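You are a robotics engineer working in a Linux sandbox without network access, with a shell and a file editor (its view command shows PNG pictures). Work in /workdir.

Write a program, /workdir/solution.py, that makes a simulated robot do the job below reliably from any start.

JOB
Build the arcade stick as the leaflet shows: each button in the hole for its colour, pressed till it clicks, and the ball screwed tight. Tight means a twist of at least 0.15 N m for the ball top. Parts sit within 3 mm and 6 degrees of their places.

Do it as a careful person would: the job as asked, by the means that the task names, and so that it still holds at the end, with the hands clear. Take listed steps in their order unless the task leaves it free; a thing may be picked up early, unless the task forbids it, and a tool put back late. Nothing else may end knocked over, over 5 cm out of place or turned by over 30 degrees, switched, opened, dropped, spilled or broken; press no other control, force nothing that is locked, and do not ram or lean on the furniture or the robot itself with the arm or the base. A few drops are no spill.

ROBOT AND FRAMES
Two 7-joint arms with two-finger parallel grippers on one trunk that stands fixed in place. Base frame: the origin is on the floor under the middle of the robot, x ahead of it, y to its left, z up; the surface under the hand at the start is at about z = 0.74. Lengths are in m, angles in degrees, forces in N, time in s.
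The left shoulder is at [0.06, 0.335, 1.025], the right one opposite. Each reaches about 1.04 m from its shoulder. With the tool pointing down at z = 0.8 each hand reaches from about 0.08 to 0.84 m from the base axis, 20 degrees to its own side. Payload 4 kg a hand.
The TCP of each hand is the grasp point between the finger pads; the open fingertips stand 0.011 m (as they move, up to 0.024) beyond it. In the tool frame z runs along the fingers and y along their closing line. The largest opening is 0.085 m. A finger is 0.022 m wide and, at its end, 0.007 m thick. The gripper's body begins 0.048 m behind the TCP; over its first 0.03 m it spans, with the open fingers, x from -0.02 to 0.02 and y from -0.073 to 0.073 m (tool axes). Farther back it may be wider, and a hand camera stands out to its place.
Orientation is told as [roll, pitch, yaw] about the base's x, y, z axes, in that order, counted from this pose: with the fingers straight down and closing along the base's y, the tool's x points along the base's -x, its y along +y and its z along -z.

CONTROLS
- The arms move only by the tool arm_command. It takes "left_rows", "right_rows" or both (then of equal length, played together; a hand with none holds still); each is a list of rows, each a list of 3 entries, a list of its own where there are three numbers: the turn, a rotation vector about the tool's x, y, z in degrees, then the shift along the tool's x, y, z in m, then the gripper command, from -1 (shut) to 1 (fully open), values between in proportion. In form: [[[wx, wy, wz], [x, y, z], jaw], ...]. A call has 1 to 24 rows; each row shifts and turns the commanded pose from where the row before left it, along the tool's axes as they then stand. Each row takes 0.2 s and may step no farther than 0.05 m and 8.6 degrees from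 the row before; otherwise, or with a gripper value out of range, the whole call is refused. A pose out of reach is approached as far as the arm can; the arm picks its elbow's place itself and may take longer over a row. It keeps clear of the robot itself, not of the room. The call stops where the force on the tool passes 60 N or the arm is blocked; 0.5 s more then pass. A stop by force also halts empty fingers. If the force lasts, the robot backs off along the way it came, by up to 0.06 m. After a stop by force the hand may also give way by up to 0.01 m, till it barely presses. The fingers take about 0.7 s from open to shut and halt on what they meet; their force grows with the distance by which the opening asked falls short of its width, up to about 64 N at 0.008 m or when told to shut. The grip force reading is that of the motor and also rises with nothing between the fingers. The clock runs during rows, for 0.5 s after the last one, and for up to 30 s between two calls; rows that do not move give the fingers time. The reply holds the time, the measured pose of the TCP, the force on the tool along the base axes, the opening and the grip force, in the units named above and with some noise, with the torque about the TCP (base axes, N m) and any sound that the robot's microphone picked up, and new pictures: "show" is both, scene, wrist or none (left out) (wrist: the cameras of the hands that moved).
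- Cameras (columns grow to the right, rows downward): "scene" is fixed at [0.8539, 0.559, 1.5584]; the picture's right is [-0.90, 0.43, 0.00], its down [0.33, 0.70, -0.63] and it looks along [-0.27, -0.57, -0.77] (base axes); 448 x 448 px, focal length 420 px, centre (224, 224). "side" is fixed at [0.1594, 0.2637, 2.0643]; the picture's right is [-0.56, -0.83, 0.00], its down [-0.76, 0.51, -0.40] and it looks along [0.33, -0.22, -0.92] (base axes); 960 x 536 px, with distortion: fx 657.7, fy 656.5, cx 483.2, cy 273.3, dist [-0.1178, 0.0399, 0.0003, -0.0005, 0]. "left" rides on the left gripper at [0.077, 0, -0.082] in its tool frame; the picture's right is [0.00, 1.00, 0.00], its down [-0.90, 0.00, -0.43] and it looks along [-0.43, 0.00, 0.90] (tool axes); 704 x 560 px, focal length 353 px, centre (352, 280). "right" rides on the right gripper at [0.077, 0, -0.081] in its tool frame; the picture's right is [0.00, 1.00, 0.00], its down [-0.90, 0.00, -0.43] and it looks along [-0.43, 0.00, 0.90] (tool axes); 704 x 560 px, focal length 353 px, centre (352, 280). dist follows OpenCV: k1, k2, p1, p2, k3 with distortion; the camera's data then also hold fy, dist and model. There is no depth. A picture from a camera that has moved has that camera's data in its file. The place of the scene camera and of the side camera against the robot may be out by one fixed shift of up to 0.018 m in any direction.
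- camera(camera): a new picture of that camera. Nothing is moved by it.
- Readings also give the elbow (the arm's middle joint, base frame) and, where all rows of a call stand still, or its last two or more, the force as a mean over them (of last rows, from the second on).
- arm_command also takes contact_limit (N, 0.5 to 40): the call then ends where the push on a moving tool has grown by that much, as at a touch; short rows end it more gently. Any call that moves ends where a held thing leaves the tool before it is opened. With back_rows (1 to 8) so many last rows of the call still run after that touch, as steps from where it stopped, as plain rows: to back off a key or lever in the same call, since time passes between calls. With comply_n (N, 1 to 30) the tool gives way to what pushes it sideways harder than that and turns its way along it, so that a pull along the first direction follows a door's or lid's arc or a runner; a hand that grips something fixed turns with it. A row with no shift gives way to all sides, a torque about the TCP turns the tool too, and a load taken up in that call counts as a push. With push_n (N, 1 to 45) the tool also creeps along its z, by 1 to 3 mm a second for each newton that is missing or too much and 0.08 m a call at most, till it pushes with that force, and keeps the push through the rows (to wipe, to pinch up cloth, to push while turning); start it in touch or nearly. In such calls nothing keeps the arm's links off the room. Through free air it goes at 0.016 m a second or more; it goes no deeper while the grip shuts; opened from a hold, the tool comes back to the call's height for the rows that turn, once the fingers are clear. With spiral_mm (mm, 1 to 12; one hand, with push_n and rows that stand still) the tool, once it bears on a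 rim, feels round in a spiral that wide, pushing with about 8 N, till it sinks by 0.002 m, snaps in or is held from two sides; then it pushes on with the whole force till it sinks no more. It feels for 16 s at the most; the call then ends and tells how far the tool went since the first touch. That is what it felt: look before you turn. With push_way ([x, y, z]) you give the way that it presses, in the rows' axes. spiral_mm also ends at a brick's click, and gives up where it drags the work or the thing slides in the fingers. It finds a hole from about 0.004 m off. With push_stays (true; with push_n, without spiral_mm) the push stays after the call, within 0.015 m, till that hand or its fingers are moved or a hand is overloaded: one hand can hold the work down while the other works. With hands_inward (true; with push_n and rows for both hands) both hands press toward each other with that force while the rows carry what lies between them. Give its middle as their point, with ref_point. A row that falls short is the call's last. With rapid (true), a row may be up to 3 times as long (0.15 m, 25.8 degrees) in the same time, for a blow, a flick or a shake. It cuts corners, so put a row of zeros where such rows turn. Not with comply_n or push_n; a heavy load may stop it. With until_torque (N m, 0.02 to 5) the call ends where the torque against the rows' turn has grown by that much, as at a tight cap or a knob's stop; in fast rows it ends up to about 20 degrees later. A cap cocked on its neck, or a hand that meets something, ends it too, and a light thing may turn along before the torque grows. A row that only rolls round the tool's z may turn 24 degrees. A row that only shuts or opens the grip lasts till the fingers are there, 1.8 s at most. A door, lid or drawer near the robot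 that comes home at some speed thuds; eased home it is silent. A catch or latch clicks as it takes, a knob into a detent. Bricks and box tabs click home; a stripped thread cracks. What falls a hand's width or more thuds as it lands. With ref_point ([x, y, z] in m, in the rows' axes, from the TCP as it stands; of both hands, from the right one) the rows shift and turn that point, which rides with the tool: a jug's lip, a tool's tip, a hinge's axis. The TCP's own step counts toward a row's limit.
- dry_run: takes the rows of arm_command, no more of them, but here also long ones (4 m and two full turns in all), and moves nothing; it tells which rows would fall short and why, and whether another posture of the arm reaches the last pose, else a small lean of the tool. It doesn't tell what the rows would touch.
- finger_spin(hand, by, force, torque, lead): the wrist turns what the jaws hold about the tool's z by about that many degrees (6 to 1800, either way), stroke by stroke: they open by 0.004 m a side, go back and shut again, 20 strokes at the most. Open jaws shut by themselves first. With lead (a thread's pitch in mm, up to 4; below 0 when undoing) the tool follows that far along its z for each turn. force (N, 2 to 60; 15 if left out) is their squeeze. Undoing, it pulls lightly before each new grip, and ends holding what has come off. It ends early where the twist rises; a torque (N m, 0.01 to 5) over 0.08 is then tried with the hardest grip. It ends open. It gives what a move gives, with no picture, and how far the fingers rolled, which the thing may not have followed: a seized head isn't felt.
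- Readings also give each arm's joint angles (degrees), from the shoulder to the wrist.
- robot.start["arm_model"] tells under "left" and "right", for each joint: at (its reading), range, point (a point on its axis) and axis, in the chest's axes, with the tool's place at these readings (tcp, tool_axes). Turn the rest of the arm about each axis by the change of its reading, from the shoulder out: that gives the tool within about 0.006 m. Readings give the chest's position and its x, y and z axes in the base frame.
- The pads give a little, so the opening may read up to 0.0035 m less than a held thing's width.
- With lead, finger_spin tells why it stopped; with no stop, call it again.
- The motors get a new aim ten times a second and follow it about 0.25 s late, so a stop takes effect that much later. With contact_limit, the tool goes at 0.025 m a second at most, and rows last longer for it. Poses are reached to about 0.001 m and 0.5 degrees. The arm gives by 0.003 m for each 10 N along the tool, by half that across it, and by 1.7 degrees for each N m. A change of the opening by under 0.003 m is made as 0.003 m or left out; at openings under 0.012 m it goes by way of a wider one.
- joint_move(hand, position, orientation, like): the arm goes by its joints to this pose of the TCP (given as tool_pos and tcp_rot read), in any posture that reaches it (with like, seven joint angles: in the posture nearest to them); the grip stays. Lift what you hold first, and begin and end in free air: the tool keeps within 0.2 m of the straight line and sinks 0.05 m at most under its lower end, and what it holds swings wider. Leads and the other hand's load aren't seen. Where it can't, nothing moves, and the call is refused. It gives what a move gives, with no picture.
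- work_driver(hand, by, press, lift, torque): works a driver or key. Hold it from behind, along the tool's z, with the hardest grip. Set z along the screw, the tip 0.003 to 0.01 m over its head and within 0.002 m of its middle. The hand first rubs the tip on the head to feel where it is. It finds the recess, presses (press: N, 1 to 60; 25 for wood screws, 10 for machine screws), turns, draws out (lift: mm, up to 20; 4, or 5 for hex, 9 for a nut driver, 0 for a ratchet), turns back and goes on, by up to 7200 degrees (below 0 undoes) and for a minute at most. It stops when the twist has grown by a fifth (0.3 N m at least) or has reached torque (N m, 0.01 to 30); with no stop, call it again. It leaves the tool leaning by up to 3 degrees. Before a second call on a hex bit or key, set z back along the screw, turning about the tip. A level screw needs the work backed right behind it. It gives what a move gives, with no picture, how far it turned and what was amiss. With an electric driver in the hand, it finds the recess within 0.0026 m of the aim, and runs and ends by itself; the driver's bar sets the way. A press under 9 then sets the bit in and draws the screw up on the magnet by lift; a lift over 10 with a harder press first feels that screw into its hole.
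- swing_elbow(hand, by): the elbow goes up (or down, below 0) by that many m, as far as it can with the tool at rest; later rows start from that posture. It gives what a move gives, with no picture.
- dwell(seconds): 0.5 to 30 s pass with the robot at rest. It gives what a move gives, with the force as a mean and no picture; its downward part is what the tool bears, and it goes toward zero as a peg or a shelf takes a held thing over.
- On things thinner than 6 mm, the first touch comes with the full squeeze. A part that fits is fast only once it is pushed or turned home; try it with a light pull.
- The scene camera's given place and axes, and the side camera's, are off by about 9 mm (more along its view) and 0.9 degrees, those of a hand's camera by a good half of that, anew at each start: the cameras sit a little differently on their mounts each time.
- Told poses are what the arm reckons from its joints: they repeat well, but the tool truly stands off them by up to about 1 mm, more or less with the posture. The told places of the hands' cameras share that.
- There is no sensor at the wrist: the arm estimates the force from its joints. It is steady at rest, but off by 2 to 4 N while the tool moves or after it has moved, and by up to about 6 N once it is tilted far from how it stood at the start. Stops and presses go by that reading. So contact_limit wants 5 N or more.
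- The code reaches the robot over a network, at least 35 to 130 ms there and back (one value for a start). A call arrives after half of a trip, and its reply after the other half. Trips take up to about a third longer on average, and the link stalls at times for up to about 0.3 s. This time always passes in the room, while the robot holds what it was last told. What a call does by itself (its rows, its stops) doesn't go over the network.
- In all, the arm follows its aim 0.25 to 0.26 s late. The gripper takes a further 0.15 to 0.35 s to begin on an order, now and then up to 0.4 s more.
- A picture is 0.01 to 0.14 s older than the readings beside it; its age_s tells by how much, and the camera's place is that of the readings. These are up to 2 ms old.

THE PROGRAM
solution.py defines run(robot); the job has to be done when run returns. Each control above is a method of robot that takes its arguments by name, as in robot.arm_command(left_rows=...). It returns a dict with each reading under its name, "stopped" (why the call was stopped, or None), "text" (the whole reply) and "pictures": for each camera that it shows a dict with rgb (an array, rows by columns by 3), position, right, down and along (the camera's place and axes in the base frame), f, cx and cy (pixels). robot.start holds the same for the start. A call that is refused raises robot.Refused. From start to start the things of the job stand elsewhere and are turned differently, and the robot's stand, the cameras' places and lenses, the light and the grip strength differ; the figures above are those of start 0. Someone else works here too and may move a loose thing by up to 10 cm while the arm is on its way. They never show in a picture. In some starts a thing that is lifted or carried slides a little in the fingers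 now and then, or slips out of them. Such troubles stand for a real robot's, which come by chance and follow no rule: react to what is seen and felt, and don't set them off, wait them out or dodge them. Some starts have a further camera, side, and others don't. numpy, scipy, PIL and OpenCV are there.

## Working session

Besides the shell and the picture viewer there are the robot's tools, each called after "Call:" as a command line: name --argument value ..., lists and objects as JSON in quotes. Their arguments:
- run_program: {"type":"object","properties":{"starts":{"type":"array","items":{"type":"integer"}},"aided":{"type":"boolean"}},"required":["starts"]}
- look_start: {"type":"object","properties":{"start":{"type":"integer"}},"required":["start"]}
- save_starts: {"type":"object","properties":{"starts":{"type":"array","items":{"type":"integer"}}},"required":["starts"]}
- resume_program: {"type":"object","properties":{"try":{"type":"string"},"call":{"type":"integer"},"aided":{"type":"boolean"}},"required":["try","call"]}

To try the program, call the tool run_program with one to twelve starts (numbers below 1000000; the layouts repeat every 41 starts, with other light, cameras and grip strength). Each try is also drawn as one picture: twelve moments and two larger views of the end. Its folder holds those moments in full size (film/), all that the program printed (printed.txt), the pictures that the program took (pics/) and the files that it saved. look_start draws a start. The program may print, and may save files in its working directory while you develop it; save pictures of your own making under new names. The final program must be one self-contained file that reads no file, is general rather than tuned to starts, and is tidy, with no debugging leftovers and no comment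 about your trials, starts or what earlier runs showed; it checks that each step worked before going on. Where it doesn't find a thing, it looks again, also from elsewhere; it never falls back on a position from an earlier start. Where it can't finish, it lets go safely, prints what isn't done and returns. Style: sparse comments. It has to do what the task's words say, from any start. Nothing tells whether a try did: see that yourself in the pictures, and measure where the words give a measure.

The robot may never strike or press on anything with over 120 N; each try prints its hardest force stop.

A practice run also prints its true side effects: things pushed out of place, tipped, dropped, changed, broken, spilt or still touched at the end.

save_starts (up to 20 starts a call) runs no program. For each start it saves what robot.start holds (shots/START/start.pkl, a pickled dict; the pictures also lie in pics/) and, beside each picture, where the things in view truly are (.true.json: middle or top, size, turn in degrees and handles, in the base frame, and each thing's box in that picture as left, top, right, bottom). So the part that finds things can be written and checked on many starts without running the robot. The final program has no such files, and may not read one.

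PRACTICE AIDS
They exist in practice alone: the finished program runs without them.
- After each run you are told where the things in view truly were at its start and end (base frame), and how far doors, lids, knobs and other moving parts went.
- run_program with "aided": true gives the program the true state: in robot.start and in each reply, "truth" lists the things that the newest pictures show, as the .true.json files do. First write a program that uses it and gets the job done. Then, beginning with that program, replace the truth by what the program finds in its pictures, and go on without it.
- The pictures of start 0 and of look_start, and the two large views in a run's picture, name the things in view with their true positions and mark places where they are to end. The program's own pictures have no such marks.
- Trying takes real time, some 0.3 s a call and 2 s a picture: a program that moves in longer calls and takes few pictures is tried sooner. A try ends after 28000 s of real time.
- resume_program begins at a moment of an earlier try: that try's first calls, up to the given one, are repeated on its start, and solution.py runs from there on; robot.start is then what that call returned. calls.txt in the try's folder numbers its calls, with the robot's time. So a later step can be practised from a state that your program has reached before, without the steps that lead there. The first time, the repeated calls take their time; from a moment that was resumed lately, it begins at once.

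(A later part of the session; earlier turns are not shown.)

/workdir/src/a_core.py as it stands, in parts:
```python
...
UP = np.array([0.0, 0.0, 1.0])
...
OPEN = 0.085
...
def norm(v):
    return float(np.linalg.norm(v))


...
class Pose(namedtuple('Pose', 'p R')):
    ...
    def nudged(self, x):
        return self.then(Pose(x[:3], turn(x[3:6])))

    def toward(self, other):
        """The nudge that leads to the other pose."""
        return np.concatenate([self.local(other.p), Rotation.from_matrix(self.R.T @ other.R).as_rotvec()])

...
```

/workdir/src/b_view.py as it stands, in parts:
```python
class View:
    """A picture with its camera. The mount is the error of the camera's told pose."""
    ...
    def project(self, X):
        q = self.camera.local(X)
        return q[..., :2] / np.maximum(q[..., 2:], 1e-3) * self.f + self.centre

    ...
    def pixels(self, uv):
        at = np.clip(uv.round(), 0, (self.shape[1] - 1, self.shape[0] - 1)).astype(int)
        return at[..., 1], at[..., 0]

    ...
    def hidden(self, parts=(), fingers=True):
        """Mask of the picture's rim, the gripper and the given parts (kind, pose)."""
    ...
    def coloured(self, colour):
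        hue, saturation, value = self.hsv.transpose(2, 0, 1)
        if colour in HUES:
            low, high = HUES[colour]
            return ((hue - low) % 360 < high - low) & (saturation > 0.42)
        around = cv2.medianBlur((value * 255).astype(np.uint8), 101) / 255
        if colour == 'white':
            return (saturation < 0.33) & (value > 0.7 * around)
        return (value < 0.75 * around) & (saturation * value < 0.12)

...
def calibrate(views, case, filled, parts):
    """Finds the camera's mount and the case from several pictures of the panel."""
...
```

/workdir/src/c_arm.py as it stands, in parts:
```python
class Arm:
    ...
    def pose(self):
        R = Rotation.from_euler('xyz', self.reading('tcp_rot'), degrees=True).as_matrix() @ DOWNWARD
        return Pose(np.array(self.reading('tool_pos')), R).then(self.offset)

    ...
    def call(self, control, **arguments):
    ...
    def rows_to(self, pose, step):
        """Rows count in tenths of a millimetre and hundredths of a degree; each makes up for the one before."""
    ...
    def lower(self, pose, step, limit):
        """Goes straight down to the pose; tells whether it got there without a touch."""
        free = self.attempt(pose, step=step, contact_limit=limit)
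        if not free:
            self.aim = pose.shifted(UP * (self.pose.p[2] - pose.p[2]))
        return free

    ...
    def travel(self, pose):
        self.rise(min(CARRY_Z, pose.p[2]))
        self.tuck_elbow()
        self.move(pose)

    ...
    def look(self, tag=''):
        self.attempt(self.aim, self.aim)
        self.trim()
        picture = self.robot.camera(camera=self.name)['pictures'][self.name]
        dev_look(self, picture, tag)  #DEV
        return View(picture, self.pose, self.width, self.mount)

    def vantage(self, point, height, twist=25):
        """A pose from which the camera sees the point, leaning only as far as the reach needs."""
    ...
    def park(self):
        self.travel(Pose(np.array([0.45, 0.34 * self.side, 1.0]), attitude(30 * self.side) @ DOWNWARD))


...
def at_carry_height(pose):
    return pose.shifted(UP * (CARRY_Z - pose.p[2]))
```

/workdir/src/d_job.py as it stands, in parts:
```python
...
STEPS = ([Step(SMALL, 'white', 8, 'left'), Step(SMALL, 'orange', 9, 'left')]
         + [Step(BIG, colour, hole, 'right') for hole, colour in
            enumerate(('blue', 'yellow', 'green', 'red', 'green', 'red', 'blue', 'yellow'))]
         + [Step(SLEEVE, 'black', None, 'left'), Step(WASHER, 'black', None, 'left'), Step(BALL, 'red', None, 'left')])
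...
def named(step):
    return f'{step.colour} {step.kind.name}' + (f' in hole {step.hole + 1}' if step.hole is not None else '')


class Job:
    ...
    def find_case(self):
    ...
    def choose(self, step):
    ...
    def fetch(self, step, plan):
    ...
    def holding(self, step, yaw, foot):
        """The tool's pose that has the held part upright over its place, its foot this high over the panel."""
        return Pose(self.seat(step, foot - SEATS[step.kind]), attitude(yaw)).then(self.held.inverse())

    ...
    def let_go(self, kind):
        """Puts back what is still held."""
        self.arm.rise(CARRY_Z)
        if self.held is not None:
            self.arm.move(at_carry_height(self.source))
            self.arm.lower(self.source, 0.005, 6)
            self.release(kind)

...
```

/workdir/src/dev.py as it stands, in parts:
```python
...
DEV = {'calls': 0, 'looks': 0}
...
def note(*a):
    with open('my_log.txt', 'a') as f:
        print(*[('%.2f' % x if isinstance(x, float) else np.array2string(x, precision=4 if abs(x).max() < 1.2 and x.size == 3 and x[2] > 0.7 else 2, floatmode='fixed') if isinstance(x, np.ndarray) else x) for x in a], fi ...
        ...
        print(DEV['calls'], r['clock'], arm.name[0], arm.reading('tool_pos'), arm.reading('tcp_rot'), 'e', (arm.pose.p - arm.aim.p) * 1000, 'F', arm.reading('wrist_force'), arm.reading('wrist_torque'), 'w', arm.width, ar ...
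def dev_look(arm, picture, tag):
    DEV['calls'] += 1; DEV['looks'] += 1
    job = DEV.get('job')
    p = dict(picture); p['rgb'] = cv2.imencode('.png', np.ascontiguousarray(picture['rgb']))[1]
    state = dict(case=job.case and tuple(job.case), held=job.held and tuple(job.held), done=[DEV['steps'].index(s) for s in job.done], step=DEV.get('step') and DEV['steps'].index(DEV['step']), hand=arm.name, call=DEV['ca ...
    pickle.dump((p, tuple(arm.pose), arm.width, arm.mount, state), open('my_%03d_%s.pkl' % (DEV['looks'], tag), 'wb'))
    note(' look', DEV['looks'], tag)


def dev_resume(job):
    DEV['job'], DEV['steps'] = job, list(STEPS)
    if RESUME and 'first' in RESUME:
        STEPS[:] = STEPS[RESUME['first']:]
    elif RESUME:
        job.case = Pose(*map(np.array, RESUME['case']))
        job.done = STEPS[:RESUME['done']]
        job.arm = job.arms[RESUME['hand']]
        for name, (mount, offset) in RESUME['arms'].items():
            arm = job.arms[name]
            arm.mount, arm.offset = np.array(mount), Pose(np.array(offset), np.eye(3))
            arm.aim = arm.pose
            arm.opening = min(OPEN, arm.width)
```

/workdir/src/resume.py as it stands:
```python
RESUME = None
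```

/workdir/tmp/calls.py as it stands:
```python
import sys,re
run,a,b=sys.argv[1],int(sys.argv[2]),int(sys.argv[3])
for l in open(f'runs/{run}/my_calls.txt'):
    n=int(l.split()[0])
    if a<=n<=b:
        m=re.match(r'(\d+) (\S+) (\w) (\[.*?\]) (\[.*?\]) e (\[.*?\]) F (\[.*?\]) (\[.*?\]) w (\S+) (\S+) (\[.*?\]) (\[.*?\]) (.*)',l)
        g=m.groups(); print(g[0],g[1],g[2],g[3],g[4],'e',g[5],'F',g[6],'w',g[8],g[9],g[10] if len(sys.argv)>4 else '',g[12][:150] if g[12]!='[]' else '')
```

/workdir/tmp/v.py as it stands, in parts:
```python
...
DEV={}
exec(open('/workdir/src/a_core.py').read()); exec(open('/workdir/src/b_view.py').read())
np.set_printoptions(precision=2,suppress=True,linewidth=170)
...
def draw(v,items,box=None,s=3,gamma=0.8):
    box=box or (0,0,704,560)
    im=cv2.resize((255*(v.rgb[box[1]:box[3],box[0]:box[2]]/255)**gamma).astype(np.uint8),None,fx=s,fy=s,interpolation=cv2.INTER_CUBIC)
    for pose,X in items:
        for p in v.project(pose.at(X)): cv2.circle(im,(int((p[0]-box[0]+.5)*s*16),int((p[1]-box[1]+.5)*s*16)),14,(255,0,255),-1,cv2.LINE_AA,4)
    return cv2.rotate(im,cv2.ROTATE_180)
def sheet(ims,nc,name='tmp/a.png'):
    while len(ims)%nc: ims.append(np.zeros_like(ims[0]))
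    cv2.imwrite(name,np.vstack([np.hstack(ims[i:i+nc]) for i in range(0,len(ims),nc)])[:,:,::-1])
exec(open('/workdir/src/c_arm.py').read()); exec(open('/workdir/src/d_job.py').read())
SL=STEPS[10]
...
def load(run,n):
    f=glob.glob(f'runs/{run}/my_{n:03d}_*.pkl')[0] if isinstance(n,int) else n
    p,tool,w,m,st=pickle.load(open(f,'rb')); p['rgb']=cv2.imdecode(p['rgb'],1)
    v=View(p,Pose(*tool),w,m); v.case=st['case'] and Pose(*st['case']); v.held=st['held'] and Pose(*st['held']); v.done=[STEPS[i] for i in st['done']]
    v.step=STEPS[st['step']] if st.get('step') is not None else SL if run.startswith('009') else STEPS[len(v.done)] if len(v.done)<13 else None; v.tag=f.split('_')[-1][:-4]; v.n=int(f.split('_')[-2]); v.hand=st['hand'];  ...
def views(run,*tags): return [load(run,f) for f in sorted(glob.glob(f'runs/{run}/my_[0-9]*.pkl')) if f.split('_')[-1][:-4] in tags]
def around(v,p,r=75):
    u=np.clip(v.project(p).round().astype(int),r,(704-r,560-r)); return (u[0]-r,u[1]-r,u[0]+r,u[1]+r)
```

View /workdir/tmp/a.png

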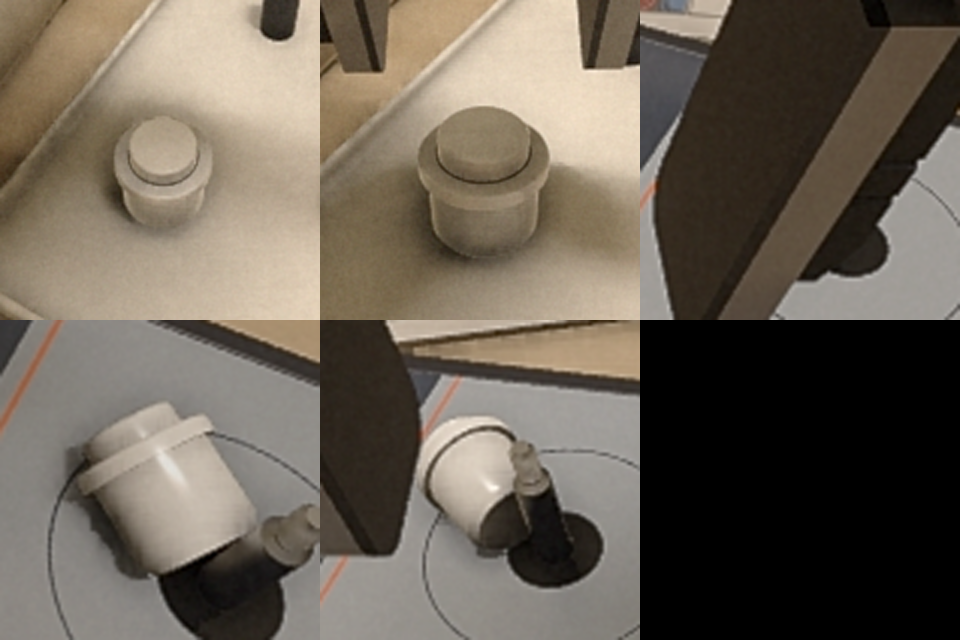

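```bash
cd /workdir
python - <<'E'
p='/workdir/src/dev.py'; s=open(p).read()
s=s.replace("def dev_look(arm, picture, tag):","def dev_look(arm, picture, tag, truth=None):").replace("offset=arm.offset.p.tolist())","offset=arm.offset.p.tolist(), truth=truth)")
s=s.replace("    elif RESUME:\n","    elif RESUME and 'drops' in RESUME:\n        job.build = lambda: dev_drops(job)\n    elif RESUME:\n")
s+='''

def dev_drops(job):
    """Drops every part somewhere along its way, then takes pictures."""
    rng = np.random.default_rng(int(job.arm.pose.p[0] * 1e4))
    job.arm.park()
    for hand in ('left', 'right'):
        job.arm = arm = job.arms[hand]
        if job.case is None:
            job.find_case()
        job.calibrate()
        for step in [s for s in STEPS if s.hand == hand]:
            DEV['step'] = step
            try:
                plan = job.choose(step)
                job.fetch(step, plan)
                goal = at_carry_height(job.holding(step, plan.place_yaw, 0))
                gap = arm.aim.toward(goal) * rng.uniform(0.3, 1.0)
                rows = arm.rows_to(arm.aim.nudged(gap), 0.04)
                for row in rows[-3:]:
                    row[2] = 1.0
                arm.opening = OPEN
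                arm.call(arm.robot.arm_command, **{hand + '_rows': rows})
                job.held = None
                note('DROP', named(step), arm.pose.p, arm.sounds)
                arm.sounds.clear()
                at = arm.pose.p * (1, 1, 0) + UP * 0.77
                arm.travel(arm.vantage(at, 0.17, 20))
                arm.look('drop')
                arm.travel(arm.vantage(at, 0.17, 100))
                arm.look('drop')
            except Trouble as trouble:
                note('TROUBLE', trouble)
                job.let_go(step.kind)
        arm.park()
'''
open(p,'w').write(s)
p='/workdir/src/c_arm.py'; s=open(p).read()
s=s.replace('''        picture = self.robot.camera(camera=self.name)['pictures'][self.name]
        dev_look(self, picture, tag)  #DEV
        return View(picture, self.pose, self.width, self.mount)''','''        reply = self.robot.camera(camera=self.name)
        dev_look(self, reply['pictures'][self.name], tag, reply.get('truth'))  #DEV
        return View(reply['pictures'][self.name], self.pose, self.width, self.mount)''')
open(p,'w').write(s)
p='/workdir/src/b_view.py'; s=open(p).read()
s=s.replace("(saturation < 0.33) & (value > 0.7 * around)","(saturation < 0.42) & (value > 0.5 * around)")
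open(p,'w').write(s)
p='/workdir/tmp/v.py'; s=open(p).read()
s=s.replace("v.run=run;","v.run=run; v.truth=st.get('truth');")
open(p,'w').write(s)
E
echo "RESUME = {'drops': 1}" > src/resume.py; ./build.sh
```

```text
1067 solution.py
```

Call:
run_program --starts '[3,7,15]' --aided true

```text
start 3: the program ran to its end; ended at 372 s after 306 calls; force stops 0; side effects: none; picture: runs/017_start3/film.png
truly, at the start (base frame, m): arcade stick middle [0.562, -0.035, 0.785], turned -8.0 degrees; shaft sleeve middle [0.645, 0.355, 0.757], turned 90.0 degrees; dust washer middle [0.645, 0.295, 0.757], turned 90.0 degrees; arcade button middle [0.612, -0.36, 0.758], turned 89.0 degrees; arcade button middle [0.549, -0.229, 0.758], turned 89.0 degrees; arcade button middle [0.64, -0.221, 0.758], turned -134.0 degrees; arcade button middle [0.548, -0.294, 0.758], turned 89.0 degrees; arcade button middle [0.547, -0.359, 0.758], turned 89.0 degrees; arcade button middle [0.613, -0.295, 0.758], turned 89.0 degrees; arcade button middle [0.669, -0.358, 0.758], turned -10.0 degrees; arcade button middle [0.678, -0.296, 0.758], turned 89.0 degrees; small arcade button middle [0.565, 0.358, 0.758], turned 90.0 degrees; small arcade button middle [0.567, 0.251, 0.758], turned 37.0 degrees; ball top middle [0.679, 0.225, 0.761], turned -74.0 degrees; bottom letter boxes door middle [0.547, -0.606, 1.07], turned to 0.0 degrees (shut 0.0, open 105.0); button tray middle [0.613, -0.295, 0.744], turned -91.0 degrees
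truly, at the end (base frame, m): arcade stick middle [0.562, -0.035, 0.785], turned -8.0 degrees; shaft sleeve middle [0.567, 0.184, 0.746], turned -24.0 degrees; dust washer middle [0.614, 0.153, 0.741], turned -29.0 degrees; arcade button middle [0.572, -0.163, 0.754], turned 98.0 degrees; arcade button middle [0.972, -0.338, 0.754], turned 37.0 degrees; arcade button middle [0.676, -0.309, 0.76], turned 143.0 degrees; arcade button middle [0.742, -0.002, 0.756], turned 54.0 degrees; arcade button middle [0.476, -0.185, 0.754], turned 141.0 degrees; arcade button middle [0.57, -0.38, 0.761], turned -161.0 degrees; arcade button middle [0.395, -0.004, 0.756], turned 62.0 degrees; arcade button middle [0.704, -0.326, 0.758], turned 125.0 degrees; small arcade button middle [0.538, 0.216, 0.757], turned -63.0 degrees; small arcade button middle [0.507, 0.108, 0.754], turned -86.0 degrees; ball top middle [0.692, 0.078, 0.757], turned -151.0 degrees; bottom letter boxes door middle [0.547, -0.606, 1.07], turned to 0.0 degrees (shut 0.0, open 105.0); network plug middle [0.566, -0.438, 0.746], turned 90.0 degrees
truly, parts that move: bottom letter boxes door turns from 0 (shut) to 105 (open) degrees: 0 at the start, 0 to 0 on the way, 0 at the end
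Not done: the white small button in hole 9.
Not done: the orange small button in hole 10.
Not done: the blue button in hole 1.
Not done: the yellow button in hole 2.
Not done: the green button in hole 3.
Not done: the red button in hole 4.
Not done: the green button in hole 5.
Not done: the red button in hole 6.
Not done: the blue button in hole 7.
Not done: the yellow button in hole 8.
Not done: the black sleeve.
Not done: the black dust washer.
Not done: the red ball top.

start 7: the program ran to its end; ended at 372 s after 307 calls; force stops 0; side effects: none; picture: runs/017_start7/film.png
truly, at the start (base frame, m): arcade stick middle [0.569, -0.014, 0.785], turned -8.0 degrees; shaft sleeve middle [0.627, 0.354, 0.757], turned 94.0 degrees; dust washer middle [0.631, 0.294, 0.757], turned 94.0 degrees; arcade button middle [0.657, -0.358, 0.758], turned -102.0 degrees; arcade button middle [0.55, -0.225, 0.758], turned 90.0 degrees; arcade button middle [0.701, -0.212, 0.758], turned -83.0 degrees; arcade button middle [0.552, -0.279, 0.758], turned -103.0 degrees; arcade button middle [0.596, -0.363, 0.758], turned 50.0 degrees; arcade button middle [0.615, -0.29, 0.758], turned 90.0 degrees; arcade button middle [0.615, -0.225, 0.758], turned 90.0 degrees; arcade button middle [0.68, -0.29, 0.758], turned 90.0 degrees; small arcade button middle [0.547, 0.351, 0.758], turned 94.0 degrees; small arcade button middle [0.577, 0.301, 0.758], turned 115.0 degrees; ball top middle [0.604, 0.215, 0.76], turned -73.0 degrees; lever parts tray middle [0.59, 0.296, 0.75], turned -86.0 degrees; bottom letter boxes door middle [0.547, -0.606, 1.07], turned to 0.0 degrees (shut 0.0, open 105.0)
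truly, at the end (base frame, m): arcade stick middle [0.569, -0.014, 0.785], turned -8.0 degrees; shaft sleeve middle [0.503, 0.042, 0.808], turned 39.0 degrees; dust washer middle [0.518, 0.063, 0.796], turned 69.0 degrees; arcade button middle [0.723, -0.156, 0.754], turned 10.0 degrees; arcade button middle [0.564, -0.315, 0.761], turned 49.0 degrees; arcade button middle [0.607, -0.151, 0.756], turned 65.0 degrees; arcade button middle [0.53, -0.295, 0.76], turned 137.0 degrees; arcade button middle [0.779, -0.174, 0.756], turned 163.0 degrees; arcade button middle [0.641, -0.147, 0.754], turned -68.0 degrees; arcade button middle [0.566, -0.157, 0.754], turned -46.0 degrees; arcade button middle [0.77, -0.092, 0.756], turned -161.0 degrees; small arcade button middle [0.246, -0.065, 0.753], turned -79.0 degrees; small arcade button middle [0.516, 0.175, 0.753], turned 136.0 degrees; ball top middle [0.543, 0.115, 0.757], turned -60.0 degrees; bottom letter boxes door middle [0.547, -0.606, 1.07], turned to 0.0 degrees (shut 0.0, open 105.0); network plug middle [0.566, -0.438, 0.746], turned 90.0 degrees
truly, parts that move: bottom letter boxes door turns from 0 (shut) to 105 (open) degrees: 0 at the start, 0 to 0 on the way, 0 at the end
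Not done: the white small button in hole 9.
Not done: the orange small button in hole 10.
Not done: the blue button in hole 1.
Not done: the yellow button in hole 2.
Not done: the green button in hole 3.
Not done: the red button in hole 4.
Not done: the green button in hole 5.
Not done: the red button in hole 6.
Not done: the blue button in hole 7.
Not done: the yellow button in hole 8.
Not done: the black sleeve.
Not done: the black dust washer.
Not done: the red ball top.

start 15: the program ran to its end; ended at 350 s after 295 calls; force stops 0; side effects: none; picture: runs/017_start15/film.png
truly, at the start (base frame, m): arcade stick middle [0.615, -0.004, 0.785], turned -169.0 degrees; shaft sleeve middle [0.675, 0.35, 0.757], turned 83.0 degrees; dust washer middle [0.669, 0.291, 0.757], turned 83.0 degrees; arcade button middle [0.609, -0.337, 0.758], turned 142.0 degrees; arcade button middle [0.55, -0.225, 0.758], turned 90.0 degrees; arcade button middle [0.68, -0.225, 0.758], turned 90.0 degrees; arcade button middle [0.55, -0.29, 0.758], turned 90.0 degrees; arcade button middle [0.55, -0.355, 0.758], turned 90.0 degrees; arcade button middle [0.699, -0.301, 0.758], turned 164.0 degrees; arcade button middle [0.615, -0.225, 0.758], turned 90.0 degrees; arcade button middle [0.701, -0.374, 0.758], turned -169.0 degrees; small arcade button middle [0.596, 0.363, 0.758], turned 83.0 degrees; small arcade button middle [0.613, 0.301, 0.758], turned -109.0 degrees; ball top middle [0.586, 0.251, 0.76], turned -112.0 degrees; bottom letter boxes door middle [0.547, -0.606, 1.07], turned to 0.0 degrees (shut 0.0, open 105.0); network plug middle [0.566, -0.438, 0.746], turned 90.0 degrees
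truly, at the end (base frame, m): arcade stick middle [0.615, -0.004, 0.785], turned -169.0 degrees; shaft sleeve middle [0.688, 0.174, 0.753], turned 86.0 degrees; dust washer middle [0.633, 0.297, 0.745], turned 88.0 degrees; arcade button middle [0.594, -0.166, 0.755], turned -108.0 degrees; arcade button middle [0.516, -0.152, 0.756], turned -175.0 degrees; arcade button middle [0.62, -0.008, 0.798], turned 101.0 degrees; arcade button middle [0.571, -0.236, 0.76], turned -84.0 degrees; arcade button middle [0.324, -0.224, 0.756], turned -57.0 degrees; arcade button middle [0.689, -0.115, 0.756], turned -130.0 degrees; arcade button middle [0.615, -0.226, 0.758], turned 90.0 degrees; arcade button middle [0.548, -0.145, 0.756], turned -4.0 degrees; small arcade button middle [0.496, 0.123, 0.753], turned 45.0 degrees; small arcade button middle [0.597, 0.39, 0.757], turned 80.0 degrees; ball top middle [0.647, 0.128, 0.756], turned -118.0 degrees; bottom letter boxes door middle [0.547, -0.606, 1.07], turned to 0.0 degrees (shut 0.0, open 105.0); network plug middle [0.566, -0.438, 0.746], turned 90.0 degrees
truly, parts that move: bottom letter boxes door turns from 0 (shut) to 105 (open) degrees: 0 at the start, 0 to 0 on the way, 0 at the end
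Not done: the white small button in hole 9.
Not done: the orange small button in hole 10.
Not done: the blue button in hole 1.
Not done: the yellow button in hole 2.
Not done: the green button in hole 3.
Not done: the red button in hole 4.
Not done: the green button in hole 5.
Not done: the red button in hole 6.
Not done: the blue button in hole 7.
Not done: the yellow button in hole 8.
Not done: the black sleeve.
Not done: the black dust washer.
Not done: the red ball top.
```

```bash
cd /workdir
ls runs/017_start3 | grep -c drop; python - <<'E'
exec(open('/workdir/tmp/v.py').read())
import os; os.chdir('/workdir')
for run in ('017_start3','017_start7','017_start15'):
    vs=views(run,'drop'); last={}
    print(run)
    for v in vs[::2]:
        T=v.truth if isinstance(v.truth,list) else v.truth
        if v is vs[0] and run.endswith('3'): print(type(T), str(T)[:500])
        break
E
```

```text
26
017_start3
<class 'list'> [{'name': 'arcade stick', 'centre': [0.562, -0.035, 0.785], 'size': [0.3, 0.21, 0.091], 'yaw': -8.0, 'tilt': 0, 'foot_top_z': [0.74, 0.831]}, {'name': 'shaft sleeve', 'centre': [0.645, 0.355, 0.757], 'size': [0.013, 0.013, 0.027], 'yaw': 90.0, 'tilt': 0, 'foot_top_z': [0.744, 0.771]}, {'name': 'dust washer', 'centre': [0.645, 0.295, 0.757], 'size': [0.038, 0.036, 0.002], 'yaw': 90.0, 'tilt': 0, 'foot_top_z': [0.756, 0.758]}, {'name': 'arcade button', 'centre': [0.612, -0.36, 0.758], 'size': [0.0
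017_start7
017_start15
```

View /workdir/runs/017_start3/film.png

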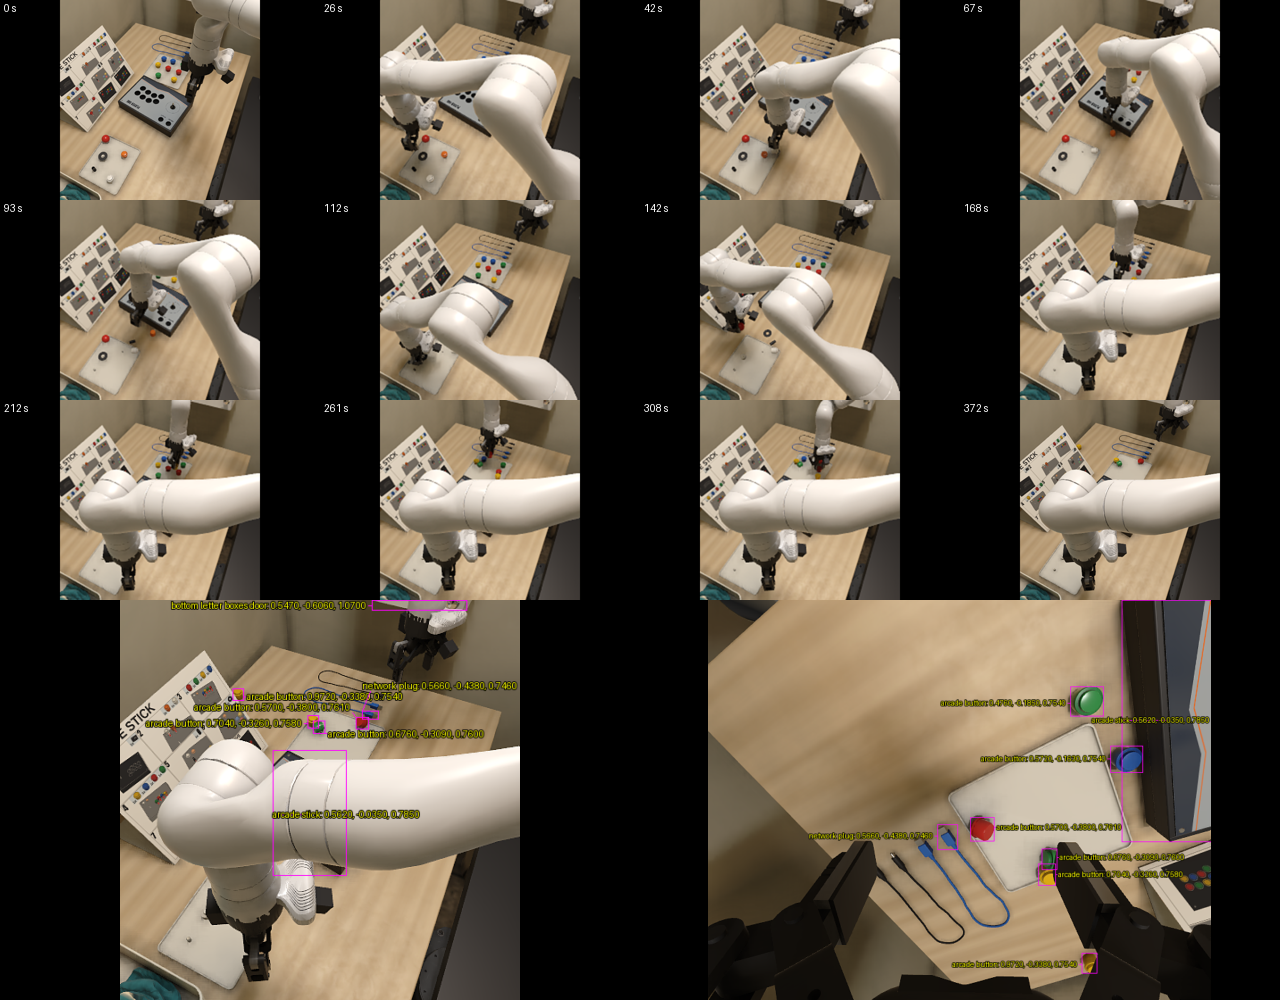

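```bash
cd /workdir && cat > tmp/q.py <<'E'
exec(open('tmp/v.py').read())
ims=[]
for run in ('017_start3','017_start7','017_start15'):
    vs=views(run,'drop'); seen=[]
    out=[]
    for v in vs:
        for t in v.truth:
            if t['name'] in ('arcade button','small arcade button','shaft sleeve','dust washer','ball top'):
                c=np.array(t['centre']); u=v.project(c)
                if (t['tilt']>8 or abs(t['foot_top_z'][0]-0.744)>0.002 and abs(t['foot_top_z'][0]-0.756)>0.001) and all(norm(c-s)>0.004 for s in seen) and 50<u[0]<650 and 50<u[1]<400 and not v.hidden()[v.pixels(u)]:
                    seen.append(c); out.append('%s %d z%.3f'%(t['name'][:5],t['tilt'],t['foot_top_z'][0]))
                    im=draw(v,[],around(v,c,40),2).copy(); cv2.putText(im,'%s %d %d'%(run[9:],v.n,t['tilt']),(2,12),0,0.45,(0,0,255),1); ims.append(im)
    print(run,'; '.join(out))
sheet(ims,8)
E
python tmp/q.py
```

```text
017_start3 small 83 z0.737; small 180 z0.740; shaft 90 z0.738; shaft 90 z0.738; dust  180 z0.740; ball  39 z0.729; arcad 0 z0.740; arcad 83 z0.735; arcad 131 z0.735; arcad 0 z0.740; arcad 0 z0.740; arcad 83 z0.739; arcad 0 z0.740; arcad 83 z0.731
017_start7 small 83 z0.732; shaft 0 z0.795; dust  0 z0.795; ball  56 z0.728; arcad 180 z0.740; arcad 83 z0.733; arcad 83 z0.732; arcad 180 z0.740; arcad 180 z0.740; arcad 83 z0.735; arcad 180 z0.740; arcad 0 z0.740; arcad 83 z0.740; arcad 131 z0.735; arcad 83 z0.735; arcad 180 z0.740
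017_start15 small 83 z0.734; small 83 z0.737; shaft 0 z0.740; ball  0 z0.740; arcad 83 z0.737; arcad 14 z0.742; arcad 83 z0.732; arcad 83 z0.733; arcad 62 z0.777; arcad 83 z0.731; arcad 83 z0.735; arcad 83 z0.734; arcad 171 z0.738; arcad 170 z0.738; arcad 83 z0.731; arcad 83 z0.731
```

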